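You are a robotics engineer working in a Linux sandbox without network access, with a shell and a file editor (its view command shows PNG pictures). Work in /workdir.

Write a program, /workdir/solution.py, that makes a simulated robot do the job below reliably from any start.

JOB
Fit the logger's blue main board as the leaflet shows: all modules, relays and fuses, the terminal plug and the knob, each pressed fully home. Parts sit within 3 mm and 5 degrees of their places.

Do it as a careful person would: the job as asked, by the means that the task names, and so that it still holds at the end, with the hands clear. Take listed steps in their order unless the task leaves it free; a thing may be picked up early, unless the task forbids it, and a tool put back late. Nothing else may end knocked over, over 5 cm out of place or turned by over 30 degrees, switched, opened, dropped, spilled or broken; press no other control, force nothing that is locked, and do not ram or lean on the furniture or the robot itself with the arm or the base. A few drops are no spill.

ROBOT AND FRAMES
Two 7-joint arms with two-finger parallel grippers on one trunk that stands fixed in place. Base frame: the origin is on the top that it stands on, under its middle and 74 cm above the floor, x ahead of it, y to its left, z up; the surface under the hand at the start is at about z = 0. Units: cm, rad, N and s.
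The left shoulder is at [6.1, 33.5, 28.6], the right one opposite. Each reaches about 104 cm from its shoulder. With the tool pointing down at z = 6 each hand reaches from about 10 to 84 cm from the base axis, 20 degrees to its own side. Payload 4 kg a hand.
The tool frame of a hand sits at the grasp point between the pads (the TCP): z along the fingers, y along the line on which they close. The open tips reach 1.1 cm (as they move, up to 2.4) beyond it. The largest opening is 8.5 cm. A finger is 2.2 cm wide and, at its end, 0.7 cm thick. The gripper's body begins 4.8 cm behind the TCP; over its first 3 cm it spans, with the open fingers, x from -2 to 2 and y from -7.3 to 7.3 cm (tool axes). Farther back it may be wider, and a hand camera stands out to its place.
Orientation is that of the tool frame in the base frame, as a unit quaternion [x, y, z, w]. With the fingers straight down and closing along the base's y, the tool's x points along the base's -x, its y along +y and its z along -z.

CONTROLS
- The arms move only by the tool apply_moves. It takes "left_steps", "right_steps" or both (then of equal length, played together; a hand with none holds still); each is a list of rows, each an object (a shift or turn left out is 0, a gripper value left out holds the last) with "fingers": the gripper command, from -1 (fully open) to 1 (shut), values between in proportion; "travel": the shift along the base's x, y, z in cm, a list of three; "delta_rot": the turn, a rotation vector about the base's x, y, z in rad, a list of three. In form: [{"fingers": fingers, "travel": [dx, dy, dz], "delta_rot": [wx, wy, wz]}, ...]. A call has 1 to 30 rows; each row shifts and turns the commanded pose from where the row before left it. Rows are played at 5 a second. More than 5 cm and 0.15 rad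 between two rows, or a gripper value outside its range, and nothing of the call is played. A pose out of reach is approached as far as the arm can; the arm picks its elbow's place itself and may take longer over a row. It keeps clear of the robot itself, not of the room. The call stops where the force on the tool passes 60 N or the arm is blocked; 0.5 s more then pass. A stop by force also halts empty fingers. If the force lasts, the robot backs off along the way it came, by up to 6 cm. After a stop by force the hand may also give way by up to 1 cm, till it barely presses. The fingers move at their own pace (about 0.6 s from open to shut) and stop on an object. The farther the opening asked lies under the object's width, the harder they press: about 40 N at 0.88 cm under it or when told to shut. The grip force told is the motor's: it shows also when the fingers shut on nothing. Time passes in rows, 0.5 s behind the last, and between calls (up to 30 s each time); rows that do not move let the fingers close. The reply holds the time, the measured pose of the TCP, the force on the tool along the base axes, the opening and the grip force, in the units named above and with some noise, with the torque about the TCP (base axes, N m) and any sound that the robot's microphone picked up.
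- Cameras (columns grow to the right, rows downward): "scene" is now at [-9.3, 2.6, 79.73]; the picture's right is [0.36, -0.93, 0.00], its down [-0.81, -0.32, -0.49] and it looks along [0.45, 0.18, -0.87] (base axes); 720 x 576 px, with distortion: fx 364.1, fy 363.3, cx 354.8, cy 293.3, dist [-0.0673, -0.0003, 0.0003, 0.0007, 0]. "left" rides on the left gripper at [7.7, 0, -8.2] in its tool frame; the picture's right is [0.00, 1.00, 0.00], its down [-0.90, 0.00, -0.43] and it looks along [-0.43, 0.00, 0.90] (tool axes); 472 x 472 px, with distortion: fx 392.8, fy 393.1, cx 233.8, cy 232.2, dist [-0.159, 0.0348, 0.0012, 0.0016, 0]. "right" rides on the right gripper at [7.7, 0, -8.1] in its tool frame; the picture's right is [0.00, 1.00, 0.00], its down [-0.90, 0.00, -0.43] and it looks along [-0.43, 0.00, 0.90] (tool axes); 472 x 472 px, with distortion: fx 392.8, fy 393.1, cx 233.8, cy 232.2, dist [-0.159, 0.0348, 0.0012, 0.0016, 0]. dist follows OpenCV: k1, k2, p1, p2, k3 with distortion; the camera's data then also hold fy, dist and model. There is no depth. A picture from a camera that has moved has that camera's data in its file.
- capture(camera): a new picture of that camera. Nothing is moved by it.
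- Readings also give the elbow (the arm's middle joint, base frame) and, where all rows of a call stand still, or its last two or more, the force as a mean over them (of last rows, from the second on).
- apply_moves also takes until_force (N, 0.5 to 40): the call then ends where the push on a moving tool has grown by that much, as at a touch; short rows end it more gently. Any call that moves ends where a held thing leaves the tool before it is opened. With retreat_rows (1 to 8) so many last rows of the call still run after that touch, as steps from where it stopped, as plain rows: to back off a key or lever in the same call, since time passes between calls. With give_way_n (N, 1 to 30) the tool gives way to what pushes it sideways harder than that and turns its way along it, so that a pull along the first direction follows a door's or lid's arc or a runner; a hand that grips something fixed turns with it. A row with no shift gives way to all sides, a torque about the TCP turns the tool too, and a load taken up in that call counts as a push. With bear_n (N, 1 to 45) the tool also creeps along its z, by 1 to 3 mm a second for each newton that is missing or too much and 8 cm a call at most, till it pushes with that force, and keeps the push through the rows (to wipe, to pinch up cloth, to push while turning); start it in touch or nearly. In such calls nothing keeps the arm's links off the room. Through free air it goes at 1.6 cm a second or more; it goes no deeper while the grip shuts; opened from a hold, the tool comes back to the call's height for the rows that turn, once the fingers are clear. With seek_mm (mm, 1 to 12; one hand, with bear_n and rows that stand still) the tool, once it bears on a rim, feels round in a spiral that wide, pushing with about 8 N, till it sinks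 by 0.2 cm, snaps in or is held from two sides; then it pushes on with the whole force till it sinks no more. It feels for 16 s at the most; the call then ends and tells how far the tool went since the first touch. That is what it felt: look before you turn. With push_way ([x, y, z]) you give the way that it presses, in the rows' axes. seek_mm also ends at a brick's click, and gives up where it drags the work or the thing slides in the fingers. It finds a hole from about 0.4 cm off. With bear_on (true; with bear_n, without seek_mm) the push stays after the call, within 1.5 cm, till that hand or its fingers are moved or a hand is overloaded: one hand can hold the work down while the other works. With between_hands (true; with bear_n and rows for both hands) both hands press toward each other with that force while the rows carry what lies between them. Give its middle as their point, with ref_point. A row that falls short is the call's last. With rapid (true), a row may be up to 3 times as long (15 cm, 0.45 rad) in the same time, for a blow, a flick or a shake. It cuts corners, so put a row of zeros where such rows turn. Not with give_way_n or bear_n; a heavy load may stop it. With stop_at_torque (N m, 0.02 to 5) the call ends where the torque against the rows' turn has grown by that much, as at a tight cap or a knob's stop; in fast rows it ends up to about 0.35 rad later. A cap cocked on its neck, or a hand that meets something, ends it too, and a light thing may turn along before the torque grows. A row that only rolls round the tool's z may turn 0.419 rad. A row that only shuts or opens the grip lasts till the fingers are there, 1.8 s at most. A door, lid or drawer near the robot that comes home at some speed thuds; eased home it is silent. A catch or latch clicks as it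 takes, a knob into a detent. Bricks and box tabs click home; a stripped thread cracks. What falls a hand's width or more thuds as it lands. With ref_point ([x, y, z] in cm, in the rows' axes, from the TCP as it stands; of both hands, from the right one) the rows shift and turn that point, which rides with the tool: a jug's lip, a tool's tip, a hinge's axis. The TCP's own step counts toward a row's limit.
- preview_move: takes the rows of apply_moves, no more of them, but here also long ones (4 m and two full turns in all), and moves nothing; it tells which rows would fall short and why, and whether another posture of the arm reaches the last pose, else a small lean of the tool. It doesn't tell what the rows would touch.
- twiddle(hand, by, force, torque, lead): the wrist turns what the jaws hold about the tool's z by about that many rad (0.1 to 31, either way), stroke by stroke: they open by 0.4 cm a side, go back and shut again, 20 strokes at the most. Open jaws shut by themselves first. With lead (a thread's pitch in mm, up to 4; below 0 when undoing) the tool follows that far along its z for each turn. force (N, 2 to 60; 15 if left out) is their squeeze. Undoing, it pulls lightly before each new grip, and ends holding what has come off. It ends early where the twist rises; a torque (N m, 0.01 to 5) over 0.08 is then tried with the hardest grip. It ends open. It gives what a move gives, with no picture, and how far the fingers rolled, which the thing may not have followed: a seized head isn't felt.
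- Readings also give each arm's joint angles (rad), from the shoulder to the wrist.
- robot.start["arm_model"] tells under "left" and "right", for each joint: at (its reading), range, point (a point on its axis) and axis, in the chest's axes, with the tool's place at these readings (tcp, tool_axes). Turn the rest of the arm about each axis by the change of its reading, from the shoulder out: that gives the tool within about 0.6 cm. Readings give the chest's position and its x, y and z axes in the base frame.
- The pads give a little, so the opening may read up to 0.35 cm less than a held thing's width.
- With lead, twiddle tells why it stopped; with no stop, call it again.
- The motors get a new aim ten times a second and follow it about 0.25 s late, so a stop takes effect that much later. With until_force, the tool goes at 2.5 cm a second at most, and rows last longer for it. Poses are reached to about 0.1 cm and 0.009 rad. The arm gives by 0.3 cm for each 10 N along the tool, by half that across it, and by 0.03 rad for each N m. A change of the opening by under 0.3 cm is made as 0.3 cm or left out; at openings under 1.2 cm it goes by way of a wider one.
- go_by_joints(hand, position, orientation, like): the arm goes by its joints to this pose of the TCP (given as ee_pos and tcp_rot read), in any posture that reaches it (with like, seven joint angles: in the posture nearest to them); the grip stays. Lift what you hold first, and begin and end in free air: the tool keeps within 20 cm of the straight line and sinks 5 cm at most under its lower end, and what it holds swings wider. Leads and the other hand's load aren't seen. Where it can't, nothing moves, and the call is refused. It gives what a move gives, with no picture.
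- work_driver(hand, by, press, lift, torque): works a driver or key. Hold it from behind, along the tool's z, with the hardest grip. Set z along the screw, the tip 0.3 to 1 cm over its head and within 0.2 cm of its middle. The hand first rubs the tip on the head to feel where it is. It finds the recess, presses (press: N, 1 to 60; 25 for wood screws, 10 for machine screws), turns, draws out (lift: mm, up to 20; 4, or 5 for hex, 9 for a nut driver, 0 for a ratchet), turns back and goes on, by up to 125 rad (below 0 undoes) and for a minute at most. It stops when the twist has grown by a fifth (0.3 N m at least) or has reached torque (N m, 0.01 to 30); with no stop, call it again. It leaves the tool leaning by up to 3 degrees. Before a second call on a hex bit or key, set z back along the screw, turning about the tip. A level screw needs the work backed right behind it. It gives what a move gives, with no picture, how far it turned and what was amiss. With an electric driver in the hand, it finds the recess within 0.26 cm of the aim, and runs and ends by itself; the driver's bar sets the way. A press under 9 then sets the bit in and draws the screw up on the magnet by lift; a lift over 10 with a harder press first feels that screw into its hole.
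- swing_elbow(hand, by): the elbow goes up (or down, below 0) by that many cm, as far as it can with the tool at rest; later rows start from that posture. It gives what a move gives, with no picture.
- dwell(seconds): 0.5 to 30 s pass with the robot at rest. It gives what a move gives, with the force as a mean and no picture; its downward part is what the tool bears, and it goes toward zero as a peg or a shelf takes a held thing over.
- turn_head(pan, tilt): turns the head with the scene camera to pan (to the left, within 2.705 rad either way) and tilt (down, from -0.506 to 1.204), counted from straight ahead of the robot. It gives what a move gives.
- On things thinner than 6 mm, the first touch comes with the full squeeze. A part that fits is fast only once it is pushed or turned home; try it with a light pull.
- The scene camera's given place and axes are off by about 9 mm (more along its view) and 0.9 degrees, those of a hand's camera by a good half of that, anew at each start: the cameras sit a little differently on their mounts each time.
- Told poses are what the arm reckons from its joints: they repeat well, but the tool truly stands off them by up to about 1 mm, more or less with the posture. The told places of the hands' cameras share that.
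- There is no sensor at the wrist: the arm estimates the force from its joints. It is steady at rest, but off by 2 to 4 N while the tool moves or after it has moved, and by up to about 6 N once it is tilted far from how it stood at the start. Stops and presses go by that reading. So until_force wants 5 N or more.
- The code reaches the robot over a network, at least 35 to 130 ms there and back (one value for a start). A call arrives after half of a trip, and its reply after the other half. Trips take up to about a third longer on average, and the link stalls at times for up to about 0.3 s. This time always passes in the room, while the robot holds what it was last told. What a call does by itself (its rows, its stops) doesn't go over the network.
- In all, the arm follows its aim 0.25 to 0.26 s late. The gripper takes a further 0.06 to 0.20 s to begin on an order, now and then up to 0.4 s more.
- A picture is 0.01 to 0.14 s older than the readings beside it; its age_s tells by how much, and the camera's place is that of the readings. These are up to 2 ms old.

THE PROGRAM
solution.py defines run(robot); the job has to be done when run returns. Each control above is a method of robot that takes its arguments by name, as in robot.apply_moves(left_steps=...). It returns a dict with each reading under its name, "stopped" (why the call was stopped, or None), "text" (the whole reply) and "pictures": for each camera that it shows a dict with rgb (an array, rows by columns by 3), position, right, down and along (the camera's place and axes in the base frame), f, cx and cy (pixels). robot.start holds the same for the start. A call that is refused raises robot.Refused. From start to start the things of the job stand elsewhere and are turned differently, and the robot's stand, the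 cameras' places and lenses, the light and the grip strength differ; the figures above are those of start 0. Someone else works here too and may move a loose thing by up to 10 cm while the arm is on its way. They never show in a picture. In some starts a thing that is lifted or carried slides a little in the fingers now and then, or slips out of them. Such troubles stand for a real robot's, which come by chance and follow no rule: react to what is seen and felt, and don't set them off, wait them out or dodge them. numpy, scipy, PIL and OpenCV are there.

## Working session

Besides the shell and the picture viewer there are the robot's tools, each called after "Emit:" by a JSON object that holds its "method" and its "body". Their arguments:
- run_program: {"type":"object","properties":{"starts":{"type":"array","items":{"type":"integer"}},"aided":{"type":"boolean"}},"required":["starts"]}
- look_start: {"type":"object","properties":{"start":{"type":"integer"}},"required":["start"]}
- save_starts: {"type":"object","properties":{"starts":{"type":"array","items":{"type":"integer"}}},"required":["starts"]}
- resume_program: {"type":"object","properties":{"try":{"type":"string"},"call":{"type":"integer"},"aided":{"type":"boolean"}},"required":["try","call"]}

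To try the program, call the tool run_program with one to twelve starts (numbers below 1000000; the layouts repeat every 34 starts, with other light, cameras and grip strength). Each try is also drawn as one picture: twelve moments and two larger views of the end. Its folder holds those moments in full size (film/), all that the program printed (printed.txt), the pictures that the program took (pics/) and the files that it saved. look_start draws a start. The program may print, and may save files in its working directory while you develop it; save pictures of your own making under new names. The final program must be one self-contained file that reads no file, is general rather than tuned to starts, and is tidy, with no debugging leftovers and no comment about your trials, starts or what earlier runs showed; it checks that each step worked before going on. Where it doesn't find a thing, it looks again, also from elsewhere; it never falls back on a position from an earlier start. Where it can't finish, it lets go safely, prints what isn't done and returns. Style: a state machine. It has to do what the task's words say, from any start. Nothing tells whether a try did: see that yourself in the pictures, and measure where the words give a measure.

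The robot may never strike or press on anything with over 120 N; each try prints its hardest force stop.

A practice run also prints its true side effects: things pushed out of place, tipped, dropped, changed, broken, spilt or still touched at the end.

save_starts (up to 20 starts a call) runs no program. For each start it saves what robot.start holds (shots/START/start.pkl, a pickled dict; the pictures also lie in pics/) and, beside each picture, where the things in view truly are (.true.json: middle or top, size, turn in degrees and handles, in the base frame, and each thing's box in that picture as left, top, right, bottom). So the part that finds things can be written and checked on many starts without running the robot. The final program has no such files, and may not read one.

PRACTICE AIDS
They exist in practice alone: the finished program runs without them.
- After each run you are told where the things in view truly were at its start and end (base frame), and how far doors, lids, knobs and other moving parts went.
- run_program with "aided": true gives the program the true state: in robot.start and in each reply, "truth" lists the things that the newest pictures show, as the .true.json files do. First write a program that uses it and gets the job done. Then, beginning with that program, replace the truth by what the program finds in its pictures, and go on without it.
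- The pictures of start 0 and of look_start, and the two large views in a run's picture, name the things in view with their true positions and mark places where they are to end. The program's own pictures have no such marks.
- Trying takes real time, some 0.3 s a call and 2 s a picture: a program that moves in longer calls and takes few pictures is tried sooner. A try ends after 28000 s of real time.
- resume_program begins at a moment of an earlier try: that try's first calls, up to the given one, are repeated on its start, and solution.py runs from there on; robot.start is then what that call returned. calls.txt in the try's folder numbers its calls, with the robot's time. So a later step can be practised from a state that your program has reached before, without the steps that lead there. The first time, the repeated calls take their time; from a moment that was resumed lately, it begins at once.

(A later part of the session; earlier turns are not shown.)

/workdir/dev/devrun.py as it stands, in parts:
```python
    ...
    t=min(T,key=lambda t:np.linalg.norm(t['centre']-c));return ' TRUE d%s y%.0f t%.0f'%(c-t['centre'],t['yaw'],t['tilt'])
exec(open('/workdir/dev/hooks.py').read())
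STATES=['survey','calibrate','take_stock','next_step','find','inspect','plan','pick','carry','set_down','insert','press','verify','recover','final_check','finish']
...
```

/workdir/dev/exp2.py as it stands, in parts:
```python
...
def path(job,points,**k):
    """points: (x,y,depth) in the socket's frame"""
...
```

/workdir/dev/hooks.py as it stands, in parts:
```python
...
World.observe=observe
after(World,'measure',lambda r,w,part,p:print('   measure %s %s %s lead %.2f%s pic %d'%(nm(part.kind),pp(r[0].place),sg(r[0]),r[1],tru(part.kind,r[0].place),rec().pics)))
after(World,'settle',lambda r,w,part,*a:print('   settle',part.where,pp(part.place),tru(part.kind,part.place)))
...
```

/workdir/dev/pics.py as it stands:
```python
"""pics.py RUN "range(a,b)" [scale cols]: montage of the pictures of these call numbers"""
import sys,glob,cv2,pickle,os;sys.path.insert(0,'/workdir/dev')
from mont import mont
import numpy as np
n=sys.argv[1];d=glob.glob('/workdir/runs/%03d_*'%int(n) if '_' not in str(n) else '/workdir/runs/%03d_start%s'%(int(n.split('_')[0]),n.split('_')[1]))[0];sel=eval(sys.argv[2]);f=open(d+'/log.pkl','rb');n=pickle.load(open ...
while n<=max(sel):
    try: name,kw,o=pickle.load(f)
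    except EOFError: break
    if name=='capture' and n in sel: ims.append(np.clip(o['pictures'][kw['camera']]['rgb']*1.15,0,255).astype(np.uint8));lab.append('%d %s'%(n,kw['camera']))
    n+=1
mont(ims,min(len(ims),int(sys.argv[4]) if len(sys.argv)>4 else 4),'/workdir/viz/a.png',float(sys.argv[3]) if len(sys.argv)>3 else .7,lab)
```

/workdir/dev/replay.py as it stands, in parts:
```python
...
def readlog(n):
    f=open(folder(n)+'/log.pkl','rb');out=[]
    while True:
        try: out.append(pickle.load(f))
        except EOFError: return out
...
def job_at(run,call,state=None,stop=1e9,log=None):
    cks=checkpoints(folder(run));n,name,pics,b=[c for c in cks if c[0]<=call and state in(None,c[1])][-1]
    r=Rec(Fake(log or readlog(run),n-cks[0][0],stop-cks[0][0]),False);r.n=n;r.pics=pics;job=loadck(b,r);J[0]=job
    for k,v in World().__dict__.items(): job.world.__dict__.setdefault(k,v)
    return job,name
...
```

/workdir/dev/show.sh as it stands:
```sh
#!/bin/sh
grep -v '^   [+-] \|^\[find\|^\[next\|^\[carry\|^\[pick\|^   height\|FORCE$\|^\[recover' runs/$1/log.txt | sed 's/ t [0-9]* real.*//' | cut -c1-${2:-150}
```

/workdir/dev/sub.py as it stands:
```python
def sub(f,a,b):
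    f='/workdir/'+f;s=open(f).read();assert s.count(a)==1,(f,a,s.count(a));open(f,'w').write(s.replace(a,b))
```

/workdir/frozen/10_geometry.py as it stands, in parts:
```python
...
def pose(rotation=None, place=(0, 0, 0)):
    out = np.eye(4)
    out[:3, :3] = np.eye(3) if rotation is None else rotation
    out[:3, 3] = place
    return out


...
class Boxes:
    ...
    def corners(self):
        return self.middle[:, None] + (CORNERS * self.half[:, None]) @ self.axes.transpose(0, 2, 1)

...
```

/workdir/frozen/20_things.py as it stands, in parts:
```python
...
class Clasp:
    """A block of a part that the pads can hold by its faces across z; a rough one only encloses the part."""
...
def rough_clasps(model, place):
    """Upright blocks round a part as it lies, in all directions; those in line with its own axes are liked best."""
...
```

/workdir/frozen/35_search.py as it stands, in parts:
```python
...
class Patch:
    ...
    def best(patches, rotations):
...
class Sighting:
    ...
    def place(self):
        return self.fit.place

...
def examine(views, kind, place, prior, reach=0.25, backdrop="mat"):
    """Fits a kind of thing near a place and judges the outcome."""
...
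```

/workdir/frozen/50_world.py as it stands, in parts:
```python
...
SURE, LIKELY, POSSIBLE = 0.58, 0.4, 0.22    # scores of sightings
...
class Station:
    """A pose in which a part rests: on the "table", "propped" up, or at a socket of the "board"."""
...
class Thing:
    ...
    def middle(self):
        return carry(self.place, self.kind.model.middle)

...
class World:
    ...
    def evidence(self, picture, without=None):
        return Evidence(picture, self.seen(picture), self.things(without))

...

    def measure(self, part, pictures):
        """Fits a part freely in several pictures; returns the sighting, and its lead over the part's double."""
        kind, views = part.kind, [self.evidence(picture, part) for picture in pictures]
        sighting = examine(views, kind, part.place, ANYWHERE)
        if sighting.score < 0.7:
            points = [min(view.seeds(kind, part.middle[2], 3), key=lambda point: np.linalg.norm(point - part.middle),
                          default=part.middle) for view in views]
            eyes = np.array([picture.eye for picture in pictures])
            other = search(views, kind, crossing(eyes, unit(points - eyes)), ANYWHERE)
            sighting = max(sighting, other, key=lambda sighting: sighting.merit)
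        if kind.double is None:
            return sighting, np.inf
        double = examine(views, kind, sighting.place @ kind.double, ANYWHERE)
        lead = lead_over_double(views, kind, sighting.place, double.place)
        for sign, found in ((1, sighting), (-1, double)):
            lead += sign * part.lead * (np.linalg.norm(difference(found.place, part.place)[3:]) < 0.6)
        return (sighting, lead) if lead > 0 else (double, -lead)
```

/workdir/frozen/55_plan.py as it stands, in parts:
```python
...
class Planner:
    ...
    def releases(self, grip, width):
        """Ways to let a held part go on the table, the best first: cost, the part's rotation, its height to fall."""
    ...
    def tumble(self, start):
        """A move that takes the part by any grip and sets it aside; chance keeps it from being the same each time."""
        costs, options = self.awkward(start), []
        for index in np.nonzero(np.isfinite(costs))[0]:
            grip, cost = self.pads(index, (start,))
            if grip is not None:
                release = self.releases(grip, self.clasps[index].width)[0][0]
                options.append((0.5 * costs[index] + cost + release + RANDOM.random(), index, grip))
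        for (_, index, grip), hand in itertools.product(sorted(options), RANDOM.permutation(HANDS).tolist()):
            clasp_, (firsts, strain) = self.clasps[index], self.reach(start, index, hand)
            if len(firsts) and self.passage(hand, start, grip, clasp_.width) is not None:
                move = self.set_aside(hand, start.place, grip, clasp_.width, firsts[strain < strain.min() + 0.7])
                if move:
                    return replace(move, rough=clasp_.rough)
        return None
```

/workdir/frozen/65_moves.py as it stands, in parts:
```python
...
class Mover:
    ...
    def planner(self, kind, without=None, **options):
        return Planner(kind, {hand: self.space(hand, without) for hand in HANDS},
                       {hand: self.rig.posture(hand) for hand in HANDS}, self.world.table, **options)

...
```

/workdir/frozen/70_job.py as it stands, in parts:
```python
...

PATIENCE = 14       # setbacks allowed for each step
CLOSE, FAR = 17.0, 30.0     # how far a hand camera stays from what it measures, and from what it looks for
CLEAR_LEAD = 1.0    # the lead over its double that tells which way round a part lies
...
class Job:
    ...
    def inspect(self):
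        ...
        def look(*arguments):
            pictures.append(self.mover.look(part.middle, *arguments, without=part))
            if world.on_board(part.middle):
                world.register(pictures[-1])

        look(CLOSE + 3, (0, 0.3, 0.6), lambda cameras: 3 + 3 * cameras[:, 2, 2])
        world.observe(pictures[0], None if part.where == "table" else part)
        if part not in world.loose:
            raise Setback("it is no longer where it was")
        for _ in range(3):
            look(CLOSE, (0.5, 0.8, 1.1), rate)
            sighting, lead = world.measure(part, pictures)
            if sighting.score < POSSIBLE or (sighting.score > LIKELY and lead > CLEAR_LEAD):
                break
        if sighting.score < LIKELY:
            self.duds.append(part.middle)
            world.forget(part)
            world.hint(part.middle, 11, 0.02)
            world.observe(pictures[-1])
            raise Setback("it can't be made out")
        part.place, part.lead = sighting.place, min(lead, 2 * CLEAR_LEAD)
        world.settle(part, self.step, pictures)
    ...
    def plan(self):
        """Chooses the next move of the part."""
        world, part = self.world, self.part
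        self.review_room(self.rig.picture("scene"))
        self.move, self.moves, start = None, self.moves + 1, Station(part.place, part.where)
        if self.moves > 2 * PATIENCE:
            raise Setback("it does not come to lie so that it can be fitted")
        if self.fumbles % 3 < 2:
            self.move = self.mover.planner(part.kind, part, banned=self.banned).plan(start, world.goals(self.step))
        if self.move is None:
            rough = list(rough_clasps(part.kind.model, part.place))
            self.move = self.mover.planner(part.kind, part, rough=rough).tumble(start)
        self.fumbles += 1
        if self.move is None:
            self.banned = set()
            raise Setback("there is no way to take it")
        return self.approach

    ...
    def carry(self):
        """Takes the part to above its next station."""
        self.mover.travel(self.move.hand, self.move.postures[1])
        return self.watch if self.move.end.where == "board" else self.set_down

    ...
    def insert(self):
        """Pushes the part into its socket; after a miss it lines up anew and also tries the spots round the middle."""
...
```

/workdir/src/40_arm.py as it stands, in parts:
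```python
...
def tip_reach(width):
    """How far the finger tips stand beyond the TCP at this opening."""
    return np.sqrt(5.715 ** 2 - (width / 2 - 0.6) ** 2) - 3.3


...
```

```bash
cd /workdir; awk '/^\[next_step\] step 8/,/^\[next_step\] step 9/' runs/041_start48/log.txt | sed 's/ t [0-9]* real.*//' | grep -v "FORCE$\|^\[find\|^\[recover\|^\[overl\|sight_board\|^Setback\| rel \|^\[plan\|^\[pick\|^\[carry\|^\[appr" | cut -c1-150 | head -230
```

```text
[next_step] step 8 #785 pic 785
[inspect] step 9 #789 pic 789
   measure knob (28.04 -42.24 -0.06 y-156.9 t4.9) g16.7 q0.65 s0.58 n207 sc0.61 lead 1.21 TRUE d[-0.02  0.1  -0.12] y-157 t0 pic 799
   settle table (28.08 -42.35 0.00 y113.5 t0.0)  TRUE d[-0.02  0.05 -0.05] y-157 t0
   plan right w2.02 15l>15l board (23.08 -22.62 3.02 y120.0 t0.0) cost 2.8
   confirm True (28.06 -42.44 -0.05 y108.7 t0.0)  TRUE d[-0.04 -0.04 -0.1 ] y-157 t0 pic 804
     #808 shut w 2.04 F [0.8, -0.2, 1.2]
   gripped [-0.04  0.06 -0.01 -0.02  0.03  0.02] sup 0.90 n 70 marks 73 pic 809 TRUE d[-0.09  0.03 -0.08] y-157/109 t0/0
     #811 go_by_joints STOP stopped (right hand): the held thing left the tool; the commanded pose is now the measured one
  !! SETBACK in carry step 9 #811: it has slipped out of the fingers
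   changes [[28.2, -31.9, 0.8]] pic 814
   + knob (27.95 -31.48 0.00 y55.3 t0.0) TRUE d[-0.05  0.12 -0.05] y-151 t0 pic 818
[inspect] step 9 #818 pic 818
   measure knob (28.00 -31.68 0.04 y130.9 t1.0) g15.4 q0.60 s0.58 n188 sc0.59 lead 1.77 TRUE d[-0.02 -0.08 -0.01] y-151 t0 pic 826
   settle table (27.96 -31.66 0.01 y1.7 t0.0)  TRUE d[-0.04 -0.06 -0.04] y-151 t0
   plan left w2.02 0>0 board (23.08 -22.62 3.02 y-90.0 t0.0) cost 2.8
   confirm True (28.11 -31.68 -0.02 y-8.1 t0.0)  TRUE d[ 0.11 -0.08 -0.07] y-151 t0 pic 834
     #838 shut w 2.00 F [0.2, 0.4, 1.0]
   gripped [-0.02 -0.02 -0.    0.33  0.01 -0.01] sup 0.69 n 56 marks 65 pic 839 TRUE d[ 0.12 -0.06 -0.07] y-151/-8 t0/0
     #842 go_by_joints STOP stopped (left hand): the held thing left the tool; the commanded pose is now the measured one
  !! SETBACK in carry step 9 #842: it has slipped out of the fingers
   changes [[24.2, -18.5, 2.7], [28.2, -31.9, 0.8]] pic 845
[inspect] step 9 #848 pic 848
   measure knob (23.34 -18.42 2.48 y121.1 t15.5) g18.6 q0.29 s0.56 n173 sc0.42 lead 1.40 TRUE d[-0.33 -0.03  0.3 ] y-89 t90 pic 854
   settle propped (23.34 -18.42 2.48 y121.1 t15.5)  TRUE d[-0.33 -0.03  0.3 ] y-89 t90
   plan left w2.02 16h>5h board (23.08 -22.62 3.02 y90.0 t0.0) cost 3.4
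   confirm True (23.38 -18.54 2.47 y120.5 t15.5)  TRUE d[-0.29 -0.15  0.29] y-89 t90 pic 862
     #866 shut w 1.68 F [0.9, -0.3, 3.0]
   gripped [-0.02  0.01 -0.   -0.06  0.01 -0.02] sup 0.21 n 9 marks 17 pic 867 TRUE d[ 0.03 -0.13  0.12] y-91/120 t107/16
  !! SETBACK in pick step 9 #868: the fingers did not close on the part as planned
   changes [[24.2, -18.5, 2.7], [28.2, -31.9, 0.8]] pic 872
[inspect] step 9 #872 pic 872
   measure knob (23.23 -18.53 2.32 y119.9 t17.1) g7.8 q0.19 s0.28 n100 sc0.24 lead 3.72 TRUE d[ 0.27 -0.11  0.13] y-88 t90 pic 881
   measure knob (23.26 -19.24 2.70 y-154.1 t46.9) g18.1 q0.38 s0.39 n242 sc0.38 lead 0.94 TRUE d[ 0.07 -0.22  0.27] y-88 t90 pic 884
   measure knob (22.30 -18.48 2.90 y92.8 t90.5) g26.7 q0.47 s0.58 n544 sc0.53 lead 1.68 TRUE d[-0.05 -0.05 -0.11] y-88 t90 pic 888
   settle propped (22.30 -18.48 2.90 y92.8 t90.5)  TRUE d[-0.05 -0.05 -0.11] y-88 t90
   plan None
   tumble left w2.44 rough 1 20l>42h (24.44 4.70 0.77 y152.0 t38.8) fall 0.1 lands 0
   confirm True (22.46 -18.56 2.95 y93.4 t90.5)  TRUE d[ 0.11 -0.13 -0.05] y-88 t90 pic 895
     #899 shut w 0.00 F [0.9, -1.1, 5.7]
   gripped [ 0.02  0.1   0.   -0.38  0.    0.51] sup 0.54 n 56 marks 61 pic 900 TRUE d[ 0.62 -0.14 -0.06] y-92/93 t90/91
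  !! SETBACK in pick step 9 #901: the fingers did not close on the part as planned
   changes [[24.2, -18.5, 2.7], [28.2, -31.9, 0.8]] pic 905
[inspect] step 9 #905 pic 905
   measure knob (22.44 -18.64 2.85 y72.2 t81.9) g8.7 q0.14 s0.39 n191 sc0.27 lead 3.03 TRUE d[ 0.58 -0.   -0.03] y-91 t90 pic 914
   measure knob (21.84 -18.63 2.96 y88.8 t89.5) g23.1 q0.59 s0.66 n453 sc0.62 lead 1.04 TRUE d[-0.02 -0.05 -0.03] y-91 t90 pic 917
   settle propped (21.84 -18.63 2.96 y88.8 t89.5)  TRUE d[-0.02 -0.05 -0.03] y-91 t90
   tumble left w2.39 rough 1 0>69h (24.05 5.36 0.43 y-32.8 t25.4) fall 0.0 lands 0
   confirm True (21.98 -18.65 2.98 y88.9 t89.7)  TRUE d[ 0.13 -0.07 -0.02] y-91 t90 pic 924
     #928 shut w 0.00 F [-1.5, -0.8, 11.9]
   gripped [ 0. -0.  0.  0.  0.  0.] sup 0.00 n 0 marks 0 pic 929 TRUE d[ 0.25 -0.17 -0.02] y-106/89 t90/90
  !! SETBACK in pick step 9 #930: the fingers did not close on the part as planned
   changes [[24.2, -18.5, 2.7], [28.2, -31.9, 0.8]] pic 934
[inspect] step 9 #934 pic 934
   measure knob (21.73 -18.23 2.88 y-105.8 t90.1) g14.8 q0.50 s0.55 n267 sc0.53 lead 0.35 TRUE d[-0.06  0.04 -0.12] y-106 t90 pic 944
   measure knob (21.73 -18.22 2.91 y-106.9 t90.6) g23.0 q0.51 s0.67 n490 sc0.59 lead 0.54 TRUE d[-0.06  0.03 -0.1 ] y-106 t90 pic 947
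   measure knob (21.73 -18.22 2.89 y-108.1 t90.2) g35.0 q0.58 s0.61 n613 sc0.60 lead 0.74 TRUE d[-0.06  0.03 -0.11] y-106 t90 pic 954
   settle propped (21.73 -18.22 2.89 y-108.1 t90.2)  TRUE d[-0.06  0.03 -0.11] y-106 t90
   plan None
   tumble left w2.59 rough 1 20l>54h (24.03 5.31 0.38 y-142.3 t21.3) fall 0.0 lands 0
   confirm True (21.89 -18.31 2.93 y-107.9 t90.4)  TRUE d[ 0.1  -0.05 -0.08] y-106 t90 pic 959
     #963 shut w 0.00 F [0.9, -0.7, 6.8]
   gripped [-0.    0.    0.   -0.04  0.   -0.  ] sup 0.29 n 10 marks 24 pic 964 TRUE d[ 0.55 -0.1  -0.08] y-104/-108 t90/90
  !! SETBACK in pick step 9 #965: the fingers did not close on the part as planned
   changes [[24.2, -18.5, 2.7], [28.2, -31.9, 0.8]] pic 969
[inspect] step 9 #969 pic 969
   measure knob (21.17 -18.74 2.94 y-103.3 t91.0) g22.1 q0.77 s0.85 n376 sc0.81 lead 0.25 TRUE d[-0.01 -0.05 -0.08] y-104 t90 pic 980
   measure knob (21.84 -18.31 2.79 y-99.1 t88.6) g9.7 q-0.27 s0.33 n231 sc-0.02 lead 1.46 TRUE d[ 0.66  0.38 -0.18] y-104 t90 pic 984
  !! SETBACK in inspect step 9 #984: it can't be made out
   changes [[24.2, -18.5, 2.7], [28.2, -31.9, 0.8]] pic 987
[inspect] step 9 #1001 pic 1001
   measure knob (29.86 -31.85 -1.41 y27.8 t46.1) g0.0 q-1.00 s0.00 n0 sc-0.75 lead 1.18 TRUE d[  7.54 -13.47  -3.82] y-104 t90 pic 1007
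  !! SETBACK in inspect step 9 #1007: it can't be made out
   changes [[24.2, -18.5, 2.7], [28.2, -31.9, 0.8]] pic 1011
[inspect] step 9 #1099 pic 1099
   measure knob (25.39 -14.63 5.06 y176.1 t22.0) g-2.7 q-0.61 s0.35 n96 sc-0.36 lead 0.10 TRUE d[3.08 4.21 2.84] y-104 t90 pic 1105
  !! SETBACK in inspect step 9 #1105: it can't be made out
   changes [[24.2, -18.5, 2.7], [28.2, -31.9, 0.8]] pic 1108
[inspect] step 9 #1206 pic 1206
   measure knob (24.51 -12.72 1.10 y-134.7 t39.8) g11.1 q-0.06 s0.08 n25 sc0.01 lead 1.37 TRUE d[ 2.99  5.93 -1.25] y-104 t90 pic 1214
  !! SETBACK in inspect step 9 #1214: it can't be made out
   changes [[24.2, -18.5, 2.7], [28.2, -31.9, 0.8]] pic 1219
[inspect] step 9 #1411 pic 1411
   measure knob (31.07 -14.91 -0.87 y-89.2 t26.8) g0.0 q-1.00 s0.18 n41 sc-0.75 lead 0.21 TRUE d[ 9.11  3.61 -3.11] y-104 t90 pic 1419
  !! SETBACK in inspect step 9 #1419: it can't be made out
   changes [[24.2, -18.5, 2.7], [28.2, -31.9, 0.8]] pic 1424
[inspect] step 9 #1438 pic 1438
   measure knob (22.18 -18.89 2.01 y106.1 t26.1) g6.1 q-0.16 s0.32 n110 sc0.08 lead 1.70 TRUE d[ 0.2   0.39 -0.23] y-104 t90 pic 1446
  !! SETBACK in inspect step 9 #1446: it can't be made out
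   changes [[24.2, -18.5, 2.7], [28.2, -31.9, 0.8]] pic 1451
[inspect] step 9 #1516 pic 1516
   measure knob (21.13 -18.79 2.90 y-116.3 t88.0) g11.4 q0.37 s0.59 n286 sc0.48 lead 0.12 TRUE d[-0.05 -0.07 -0.07] y-104 t90 pic 1524
   measure knob (21.14 -18.75 2.91 y75.1 t89.1) g24.7 q0.51 s0.64 n440 sc0.58 lead 0.47 TRUE d[-0.03 -0.06 -0.07] y-104 t90 pic 1530
   measure knob (21.14 -18.75 2.91 y76.3 t89.2) g37.8 q0.58 s0.68 n620 sc0.63 lead 0.79 TRUE d[-0.03 -0.05 -0.08] y-104 t90 pic 1532
   settle propped (21.14 -18.75 2.91 y76.3 t89.2)  TRUE d[-0.03 -0.05 -0.08] y-104 t90
   plan None
   tumble left w2.40 rough 1 0>69h (24.05 5.36 0.43 y-30.2 t25.2) fall 0.0 lands 0
   confirm True (21.36 -18.79 2.97 y76.3 t89.5)  TRUE d[ 0.19 -0.09 -0.02] y-104 t90 pic 1538
     #1542 shut w 2.00 F [-1.3, 1.5, 1.4]
   gripped [-0.01  0.12 -0.    0.35  0.01  0.12] sup 0.32 n 30 marks 52 pic 1543 TRUE d[ 0.33 -0.27 -0.02] y-116/76 t90/89
[set_down] step 9 #1550 pic 1543
   held [ 0.01  0.1  -0.    0.02  8.8   0.04] sup 0.74 n 20 pic 1551 TRUE d[-0.19  0.01  0.4 ] y146/-31 t21/19
[inspect] step 9 #1556 pic 1551
   measure knob (24.71 5.38 -0.13 y-36.2 t0.5) g16.9 q0.66 s0.67 n200 sc0.66 lead 2.14 TRUE d[ 0.11 -0.03 -0.18] y147 t0 pic 1565
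   settle table (24.65 5.39 0.00 y88.7 t0.0)  TRUE d[ 0.05 -0.01 -0.05] y147 t0
   plan left w2.02 0>0 board (23.08 -22.62 3.02 y-90.0 t0.0) cost 2.3
   confirm True (24.78 5.47 -0.00 y88.8 t0.0)  TRUE d[ 0.18  0.07 -0.05] y147 t0 pic 1570
     #1574 shut w 2.04 F [-1.4, 1.5, 0.1]
   gripped [-0.01  0.08  0.    0.04  0.01  0.  ] sup 0.79 n 68 marks 78 pic 1575 TRUE d[ 0.17 -0.03 -0.05] y147/89 t1/0
[watch] step 9 #1579 pic 1575
[line_up] step 9 #1581 pic 1575
   held [-0.09 -0.12 -0.04 -0.23  0.    0.04] sup 0.82 n 46 pic 1582 TRUE d[-0.01 -0.06  0.05] y-32/-90 t0/0
   watched [-0.2  -0.12  0.13 -0.15  0.47 -0.04] sup 0.76 n 81 pic 1583 TRUE d[ 0.1  -0.06 -0.12] y-32/-90 t0/1
   held [ 0.06  0.03 -0.15 -0.1  -0.64  0.02] sup 0.76 n 42 pic 1585 TRUE d[ 0.02  0.02 -0.08] y-32/-90 t1/1
   watched [-0.01  0.04 -0.04 -0.06 -0.18 -0.04] sup 0.79 n 80 pic 1586 TRUE d[ 0.09  0.02 -0.19] y-32/-90 t1/0
[insert] step 9 #1587 pic 1586
   held [-0.12 -0.02  0.04 -0.2   1.92  0.06] sup 0.65 n 32 pic 1589 TRUE d[ 0.25 -0.05 -0.32] y-33/-89 t0/2
   watched [-0.03 -0.02 -0.12 -0.24  0.87  0.04] sup 0.74 n 72 pic 1590 TRUE d[ 0.16 -0.04 -0.16] y-33/-89 t0/1
   held [-0.1   0.01 -0.18 -0.04  2.99  0.  ] sup 0.70 n 31 pic 1592 TRUE d[ 0.3  -0.05 -0.44] y-35/-89 t1/3
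   watched [ 0.08  0.01 -0.41 -0.02  1.27  0.  ] sup 0.77 n 62 pic 1593 TRUE d[ 0.12 -0.04 -0.22] y-35/-89 t1/1
[verify] step 9 #1596 pic 1593
   height 9 0.09 0.09 g6.9 q0.47 s0.80 n128 sc0.63 | 0.70 g0.6 q-0.01 s0.43 n74 sc0.21 | 1.39 g-5.0 q-0.44 s0.27 n44 sc-0.19 pic 1602
[press] step 9 #1602 pic 1602
     #1604 shut w 0.00 F [-1.1, 0.3, 0.1]
     #1606 heard snap
[verify] step 9 #1607 pic 1602
   height 9 -0.00 -0.00 g6.3 q0.45 s0.70 n112 sc0.57 | 0.34 g3.0 q0.17 s0.33 n53 sc0.25 | 1.59 g-8.0 q-0.69 s0.33 n53 sc-0.44 pic 1611
[next_step] step 9 #1611 pic 1611
```

```bash
cd /workdir; cat src/20_things.py; python3 dev/pics.py 41_48 "[848,851,854,862,867,888,895,900,917,924,929,980,984,1538,1543]" .62 5; python3 - <<'EOF'
import sys;sys.path.insert(0,'/workdir/dev')
from replay import readlog
log=readlog('41_48');print([k for k,(n,kw,o) in enumerate(log) if n=='capture' and kw['camera']!='scene' and 845<k<1000])
EOF
python3 dev/pics.py 41_48 "[848,851,854,862,867,888,895,900,917,924,929,980,984,1538,1543]" .62 5
```

```text
# ---------------------------------------------------------------------------- the things of the job
# A part's frame has the board's axes when it is fitted, with the origin under its tongues.

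TONGUE, DECK, SOCKET_TOP = 0.8, 1.8, 2.7
CARD_TOP = TONGUE + 0.16

# Keyed pairs of tongues: half their spacing, the length of the one at +y, the length of the other.
KEYS = {"display": (1.35, 4.1, 2.4), "controller": (1.2, 4.8, 3.3), "driver": (1.45, 2.6, 1.6),
        "shunt": (1.05, 2.0, 1.1), "relay": (0.64, 2.0, 1.2)}
PLUG_TONGUES = ((-0.56, 0.97), (0.76, 0.57))
PLUG_POLES = (-0.85, -0.283, 0.283, 0.85)

# The leaflet's steps in their order: the kind of part and its place on the board.
STEPS = (("display", -6.2, 3.8), ("controller", -6.6, -1.4), ("driver", 1.4, 3.8), ("shunt", 0.8, -1.4),
         ("relay", 7.2, 4.2), ("relay", 7.2, -0.2), ("red fuse", -8.6, -5.4), ("blue fuse", -4.6, -5.4),
         ("plug", 0.8, -5.3), ("knob", 7.6, -4.4))


def decal(paint, x, y, length, depth, height):
    return block(paint, x, y, length, depth, height - 0.01, height + 0.003)


def socket(paint, x, y, length, depth, low, high, rim):
    return [block(paint, x, y, length, depth, low, high),
            decal("hole", x, y, length - 2 * rim, depth - 2 * rim, high)]


def tongues(name):
    spacing, *lengths = KEYS[name]
    return [block("black", 0, y, length, 0.44, 0, TONGUE) for y, length in zip((spacing, -spacing), lengths)]


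def module(name, paint, length, depth, *fittings):
    spacing, *lengths = KEYS[name]
    pins = [decal("solder", 0, y, row - 0.1, 0.15, CARD_TOP) for y, row in zip((spacing, -spacing), lengths)]
    return Model([*tongues(name), block(paint, 0, 0, length, depth, TONGUE, CARD_TOP), *pins, *fittings])


def fuse(paint):
    return Model([*(block("steel", x, 0, 0.52, 0.07, 0, 0.65) for x in (-0.46, 0.46)),
                  block(paint, 0, 0, 1.85, 0.41, 0.65, 1.7), block(paint, 0, 0, 1.92, 0.47, 1.7, 1.9)], 0.08)


def main_board():
    pieces = [block("steel", 0, 0, 24.4, 15.4, 0, 0.6), block("board", 0, 0, 22.0, 13.4, DECK - 0.16, DECK)]
    pieces += [drum("steel", x, y, 0.52, DECK, DECK + 0.12, 3) for x in (-10.52, 10.52) for y in (-6.22, 6.22)]
    for name, x, y in STEPS:
        if name in KEYS:
            spacing, *lengths = KEYS[name]
            for side, length in zip((spacing, -spacing), lengths):
                pieces += socket("black", x, y + side, length + 0.48, 0.93, DECK, SOCKET_TOP, 0.18)
        elif name == "plug":
            for side, length in PLUG_TONGUES:
                pieces += socket("green", x + side, y, length + 0.44, 1.22, DECK, SOCKET_TOP, 0.14)
        elif name == "knob":
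            pieces += [block("steel", x, y, 1.3, 1.3, DECK, 2.48), drum("steel", x, y, 0.6, 2.48, 4.3, 3)]
        else:
            pieces += socket("white", x, y, 2.06, 0.75, DECK, SOCKET_TOP, 0.28)
    return Model(pieces, 0.25)


@dataclass
class Clasp:
    """A block of a part that the pads can hold by its faces across z; a rough one only encloses the part."""
    frame: np.ndarray
    half: np.ndarray
    dislike: float
    rough: bool = False

    @property
    def width(self):
        return 2 * self.half[2]


def clasp(axis, x, y, length, depth, low, high, dislike=0.0, yaw=0.0):
    half = np.array([length, depth, high - low]) / 2
    order = [(axis + 1) % 3, (axis + 2) % 3, axis]
    return Clasp(pose(turn(EZ * yaw)[:, order], (x, y, (low + high) / 2)), half[order], dislike)


def rough_clasps(model, place):
    """Upright blocks round a part as it lies, in all directions; those in line with its own axes are liked best."""
    first = heading(place[:3, np.abs(place[2, :3]).argmin()])
    for yaw in first + np.arange(12) * np.pi / 12:
        axes = place[:3, :3].T @ turn(EZ * yaw)[:, [1, 2, 0]]
        corners = model.solid.corners().reshape(-1, 3) @ axes
        low, high = corners.min(0), corners.max(0)
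        if high[2] - low[2] < 7.2:
            slant = np.arccos(min(np.abs(axes[:, 2]).max(), 1))
            yield Clasp(pose(axes, axes @ (low + high) / 2), (high - low) / 2, 2 + 8 * slant, True)


class Kind:
    """A kind of thing. Twins are the turns that change nothing, the double is one that is easily mistaken.

    Its origin is at the height home when it is fitted, and lead above that when it first meets its socket.
    The margin is what the fingers keep from everything else while they hold it.
    """

    def __init__(self, model, clasps=(), symmetry=1, double=EZ, home=2.0, lead=0.7, margin=0.17):
        self.model, self.clasps, self.home, self.lead, self.margin = model, clasps, home, lead, margin
        self.double = None if double is None else nudge(np.r_[0, 0, 0, double * np.pi], model.middle)
        self.twins = [flat_pose(0, 0, 2 * np.pi * k / symmetry) for k in range(symmetry)]
        self.rolls, self.sides = symmetry > 2, []
        for up in model.resting_sides():
            if all(up @ twin[:3, :3] @ other < 0.97 for other in self.sides for twin in self.twins):
                self.sides.append(up)
        self.all_sides = np.array([twin[:3, :3] @ side for side in self.sides for twin in self.twins])
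        self.telling = [paint for paint in model.palette if PAINTS[paint] not in DULL_PAINTS]

    def nearest_side(self, ups):
        return self.all_sides[(ups @ self.all_sides.T).argmax(-1)]

    def landing(self, ups):
        """For directions that point up when the thing is let go on a table, those that do once it has toppled."""
        corners = self.model.solid.corners().reshape(-1, 3) - self.model.weight
        for step in np.linspace(0.12, 0.02, 40):
            foot = corners[(ups @ corners.T).argmin(1)]
            ups = unit(ups + step * unit(foot - ups * (foot * ups).sum(1, keepdims=True)))
        return self.nearest_side(ups)


def module_kind(name, paint, length, depth, fittings, grip_block, dislikes):
    spacing, long, short = KEYS[name]
    clasps = [clasp(axis, *grip_block, dislike) for axis, dislike in enumerate(dislikes)]
    clasps += [clasp(1, 0, 0, short, 2 * spacing + 0.44, 0, TONGUE, 1.0),
               clasp(0, 0, spacing, long, 0.44, 0, TONGUE, 1.5)]
    return Kind(module(name, paint, length, depth, *fittings), clasps)


def fuse_kind(paint):
    """At its ends a fuse is held by the body alone: on the cap, which stands proud, it would twist."""
    clasps = [clasp(0, 0, 0, 1.8, 0.41, 0.65, 1.55), clasp(1, 0, 0, 1.9, 0.44, 0.65, 1.9),
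              clasp(2, 0, 0, 1.9, 0.44, 0, 1.9, 3.0)]
    return Kind(fuse(paint), clasps, symmetry=2, double=None, home=2.1, lead=0.6, margin=0.06)


BOARD = main_board()
KINDS = {
    "display": module_kind(
        "display", "laminate", 8.0, 3.6,
        [block("black", 0, 0, 7.08, 2.36, CARD_TOP, 1.86), decal("screen", 0, 0, 6.42, 1.53, 1.86)],
        (0, 0, 7.08, 2.36, CARD_TOP, 1.86), (1.0, 0.0)),
    "controller": module_kind(
        "controller", "pine", 6.2, 3.0,
        [block("steel", -0.6, 0, 3.0, 1.7, CARD_TOP, 1.75), block("steel", 2.68, 0, 0.84, 0.9, CARD_TOP, 1.28),
         drum("red", -2.63, 0.29, 0.38, CARD_TOP, 1.17, 2)],
        (-0.6, 0, 3.0, 1.7, CARD_TOP, 1.75), (1.0, 0.0)),
    "driver": module_kind(
        "driver", "wine", 3.6, 3.6,
        [block("black", -0.39, 0, 2.2, 2.0, CARD_TOP, 1.25),
         *(block("black", -1.415 + 0.41 * k, 0, 0.15, 2.0, 1.25, 2.68) for k in range(6)),
         *(drum("navy", 1.25, y, 0.77, CARD_TOP, 2.02, 3) for y in (-0.49, 0.49)),
         *(drum("steel", 1.25, y, 0.57, 2.01, 2.04, 3) for y in (-0.49, 0.49))],
        (-0.39, 0, 2.2, 2.0, CARD_TOP, 2.68), (1.0, 0.0)),
    "shunt": module_kind(
        "shunt", "violet", 3.0, 2.8, [block("white", -0.2, 0, 2.2, 1.2, CARD_TOP, 1.95)],
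        (-0.2, 0, 2.2, 1.2, CARD_TOP, 1.95), (0.0, 0.8)),
    "relay": Kind(
        Model([*tongues("relay"), block("black", 0, 0, 2.78, 2.16, TONGUE, 1.2),
               block("orange", 0, 0, 2.78, 2.16, 1.2, 3.87), decal("white", 0, 0.67, 1.7, 0.36, 3.87)]),
        [*(clasp(axis, 0, 0, 2.78, 2.16, TONGUE, 3.87) for axis in (0, 1)), clasp(2, 0, 0, 1.2, 1.7, 0, 3.87, 2.0)]),
    "red fuse": fuse_kind("red"),
    "blue fuse": fuse_kind("blue"),
    "plug": Kind(
        Model([*(block("green", x, 0, length, 0.79, 0, TONGUE) for x, length in PLUG_TONGUES),
               block("green", 0, 0, 2.39, 1.47, TONGUE, 2.27),
               *(drum("steel", x, 0.18, 0.36, 2.26, 2.285, 2) for x in PLUG_POLES),
               *(block("black", x, -0.732, 0.32, 0.013, 1.25, 1.6) for x in PLUG_POLES)], 0.1),
        [*(clasp(axis, 0, 0, 2.39, 1.47, TONGUE, 2.27) for axis in (0, 1)), clasp(2, 0, 0, 2.0, 0.79, 0, 2.27, 2.0)]),
    "knob": Kind(
        Model([drum("mirror", 0, 0, 2.02, 0, 1.6, 6), drum("mirror", 0, 0, 1.82, 1.6, 1.7, 6),
               drum("hole", 0, 0, 0.65, -0.003, 0.01, 2)], 0.1),
        [clasp(1, 0, 0, 0.6, 2.02, 0, 1.65, 0.0, yaw) for yaw in np.arange(6) * np.pi / 6],
        symmetry=12, double=EX, home=3.0, lead=1.3),
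    "stand": Kind(
        Model([block("grey", 0, 0, 4.4, 7.58, 0, 0.3),
               *(piece for y in (-2, 2) for piece in socket("grey", 0, y, 2.15, 0.85, 0.3, 1.2, 0.3))], 0.2),
        symmetry=2, double=None),
}
BOARD_KIND = Kind(BOARD)
BOARD_KIND.sides, BOARD_KIND.telling = [EZ], [PAINTS.index("board")]
SEATS = [flat_pose(x, y, 0, KINDS[name].home) for name, x, y in STEPS]


@lru_cache(None)
def assembled(steps):
    """The board with the parts of these steps on it; its long edges, which cast shadows, count for little."""
    parts = [(paint, boxes.moved(SEATS[step])) for step in steps for paint, boxes in KINDS[STEPS[step][0]].model.pieces]
    return Model(BOARD.pieces + parts, 0.14, 8)
[848, 850, 854, 862, 867, 876, 881, 884, 888, 895, 900, 909, 914, 917, 924, 929, 939, 944, 947, 954, 959, 964, 974, 980, 984, 991, 994, 997]
```

View /workdir/viz/a.png

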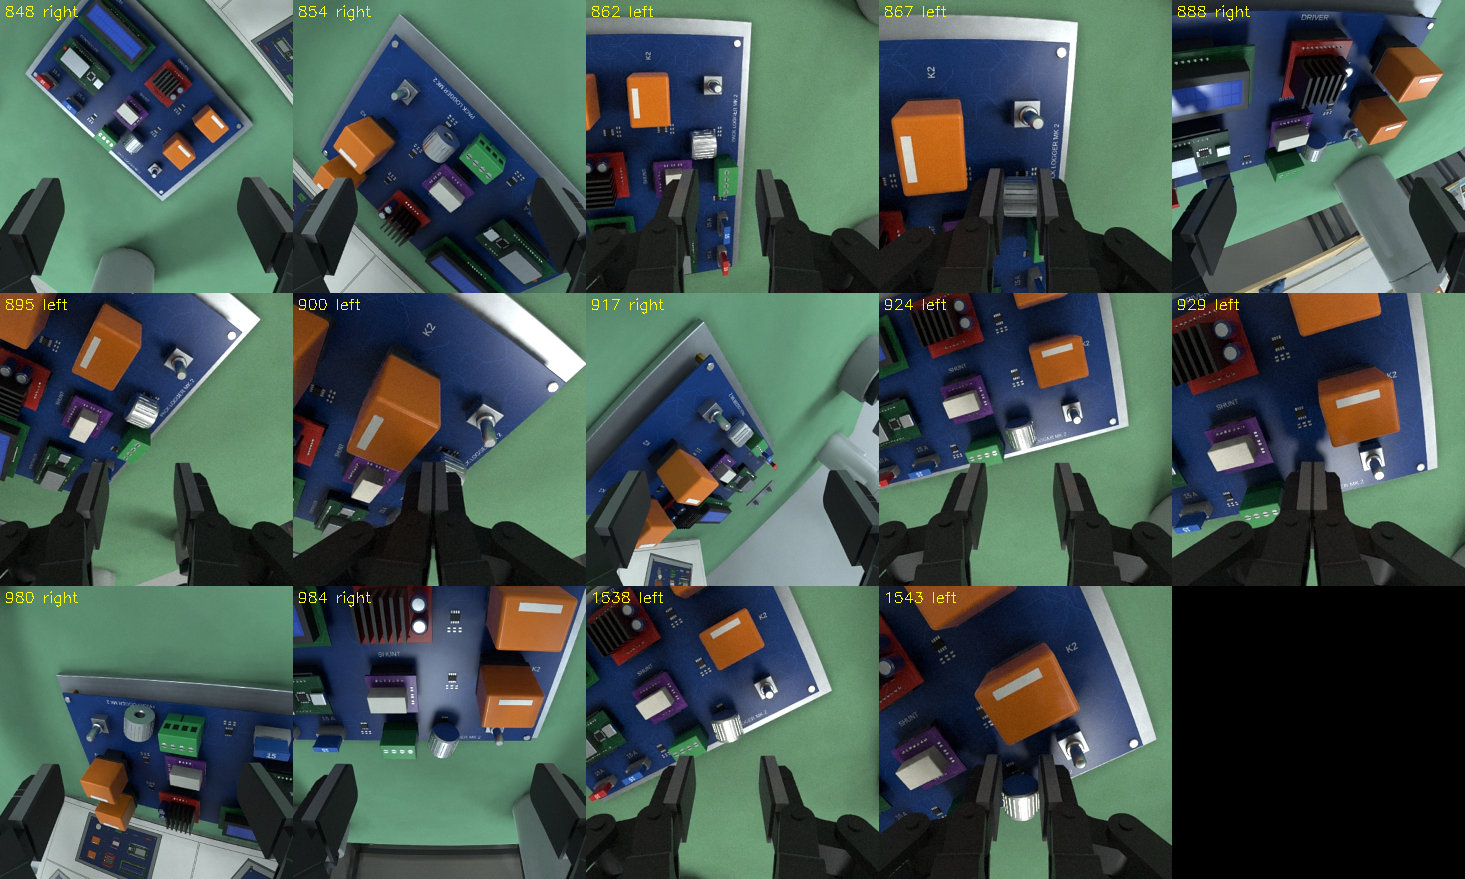

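```bash
cd /workdir; cp -r src bak/src_041; cat > /tmp/e.py <<'EOF'
import sys;sys.path.insert(0,'dev')
from sub import sub
f='src/20_things.py'
sub(f,'''    """Upright blocks round a part as it lies, in all directions; those in line with its own axes are liked best."""
''','''    """Upright blocks round a part as it lies, in all directions; those in line with its own axes are liked best.

    Each comes cut down to the zone where the pads would touch the part and, as a last resort, whole.
    """
''')
sub(f,'''        low, high = corners.min(0), corners.max(0)
        if high[2] - low[2] < 7.2:
            slant = np.arccos(min(np.abs(axes[:, 2]).max(), 1))
            yield Clasp(pose(axes, axes @ (low + high) / 2), (high - low) / 2, 2 + 8 * slant, True)
''','''        across, slant = corners[:, 2], np.arccos(min(np.abs(axes[:, 2]).max(), 1))
        touched = corners[np.minimum(across - across.min(), across.max() - across) < 0.08]
        for points, dislike in ((touched, 2), (corners, 14)) if np.ptp(across) < 7.2 else ():
            low, high = points.min(0), points.max(0)
            yield Clasp(pose(axes, axes @ (low + high) / 2), np.maximum((high - low) / 2, 0.2), dislike + 8 * slant, True)
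''')
f='src/55_plan.py'
sub(f,'''        """A move that takes the part by any grip and sets it aside; chance keeps it from being the same each time."""
''','''        """A move that takes the part by any grip and sets it aside; chance keeps it from being the same each time.

        For a part that isn't on the table yet, a sure grip counts for more than how it will land.
        """
''')
sub(f,'''                release = self.releases(grip, self.clasps[index].width)[0][0]
''','''                release = self.releases(grip, self.clasps[index].width)[0][0] * (1 if start.where == "table" else 0.25)
''')
f='src/50_world.py'
sub(f,'''    def measure(self, part, pictures):
        """Fits a part freely in several pictures; returns the sighting, and its lead over the part's double."""
        kind, views = part.kind, [self.evidence(picture, part) for picture in pictures]
        sighting = examine(views, kind, part.place, ANYWHERE)
''','''    def measure(self, part, pictures, starts):
        """Fits a part freely in several pictures; returns the sighting, and its lead over the part's double."""
        kind, views = part.kind, [self.evidence(picture, part) for picture in pictures]
        sighting = max((examine(views, kind, start, ANYWHERE) for start in starts), key=lambda sighting: sighting.merit)
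''')
f='src/70_job.py'
sub(f,'''        for _ in range(3):
            look(CLOSE, (0.5, 0.8, 1.1), rate)
            sighting, lead = world.measure(part, pictures)
            if sighting.score < POSSIBLE or (sighting.score > LIKELY and lead > CLEAR_LEAD):
''','''        places = [part.place]
        for _ in range(3):
            look(CLOSE, (0.5, 0.8, 1.1), rate)
            sighting, lead = world.measure(part, pictures, places)
            places.append(sighting.place)
            if sighting.score < POSSIBLE or (sighting.score > SURE and lead > CLEAR_LEAD):
''')
sub(f,'''PATIENCE = 14       # setbacks allowed for each step''','''PATIENCE = 30       # setbacks, and moves of the part, allowed for each step''')
sub(f,'''self.moves > 2 * PATIENCE''','''self.moves > PATIENCE''')
sub('dev/hooks.py',"lambda r,w,part,p:print('   measure","lambda r,w,part,p,*a:print('   measure")
EOF
python3 /tmp/e.py; awk 'length>120' src/*.py; grep -n "\.measure(" dev/*.py | cut -c1-120; cat > /tmp/v.py <<'EOF'
import sys;sys.path.insert(0,'/workdir/dev')
from replay import *
log=readlog('41_48')
for call in (888,917,954,1532):
    job,name=job_at('41_48',call,'plan',log=log);part=job.part
    for k in range(3):
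        t=time.time()
        m=job.mover.planner(part.kind,part,rough=list(rough_clasps(part.kind.model,part.place))).tumble(Station(part.place,part.where))
        T=part.place@m.grip;print('      ',call,'axis.close %.2f tip z %.2f (mid %.2f) %.1fs'%(abs(T[:3,1]@part.place[:3,2]),carry(T,EZ*tip_reach(m.width))[2],part.middle[2],time.time()-t))
EOF
OMP_NUM_THREADS=1 python3 /tmp/v.py
```

```text
            yield Clasp(pose(axes, axes @ (low + high) / 2), np.maximum((high - low) / 2, 0.2), dislike + 8 * slant, True)
dev/t_home.py:15:        if log[ii[1]][1]['camera']!='scene': job.world.measure(job.part,[pic_at(job,i) for i in ii])
   tumble right w1.72 rough 1 30h>3l (23.18 5.22 1.00 y75.0 t90.0) fall 0.0 lands 90
       888 axis.close 1.00 tip z 2.61 (mid 2.89) 4.7s
   tumble left w1.72 rough 1 20l>17l (24.42 5.73 1.00 y-30.0 t90.0) fall 0.0 lands 90
       888 axis.close 1.00 tip z 2.41 (mid 2.89) 3.0s
   tumble left w2.14 rough 1 0>53h (24.60 4.83 1.24 y155.0 t46.7) fall 0.5 lands 0
       888 axis.close 0.97 tip z 2.25 (mid 2.89) 3.4s
   tumble left w2.15 rough 1 0>59h (23.68 5.50 1.43 y4.5 t44.2) fall 0.7 lands 0
       917 axis.close 0.97 tip z 2.43 (mid 2.97) 4.2s
   tumble left w2.15 rough 1 10l>53h (24.57 4.87 1.39 y-131.7 t43.9) fall 0.7 lands 0
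       917 axis.close 0.97 tip z 2.22 (mid 2.97) 5.3s
   tumble left w2.15 rough 1 10h>53l (24.13 5.57 1.39 y-41.7 t43.9) fall 0.7 lands 0
       917 axis.close 0.97 tip z 2.22 (mid 2.97) 5.8s
   tumble right w1.71 rough 1 20l>7l (23.40 5.60 1.00 y-20.0 t90.0) fall 0.0 lands 90
       954 axis.close 1.00 tip z 2.42 (mid 2.89) 5.5s
   tumble left w1.71 rough 1 0>17h (24.00 5.85 1.13 y179.6 t90.2) fall 0.1 lands 90
       954 axis.close 1.00 tip z 2.00 (mid 2.89) 4.1s
   tumble left w1.71 rough 1 10l>7h (24.22 5.82 1.00 y165.0 t90.0) fall 0.0 lands 90
       954 axis.close 1.00 tip z 2.22 (mid 2.89) 5.3s
   tumble left w1.73 rough 1 10h>1 (23.15 5.00 1.00 y90.0 t90.0) fall 0.0 lands 90
       1532 axis.close 1.00 tip z 2.21 (mid 2.92) 5.8s
   tumble left w1.73 rough 1 0>9l (24.60 4.40 1.11 y-134.9 t89.3) fall 0.1 lands 90
       1532 axis.close 1.00 tip z 1.99 (mid 2.92) 5.9s
   tumble left w1.73 rough 1 10h>1 (23.40 4.40 1.00 y135.0 t90.0) fall 0.0 lands 90
       1532 axis.close 1.00 tip z 2.21 (mid 2.92) 5.4s
```

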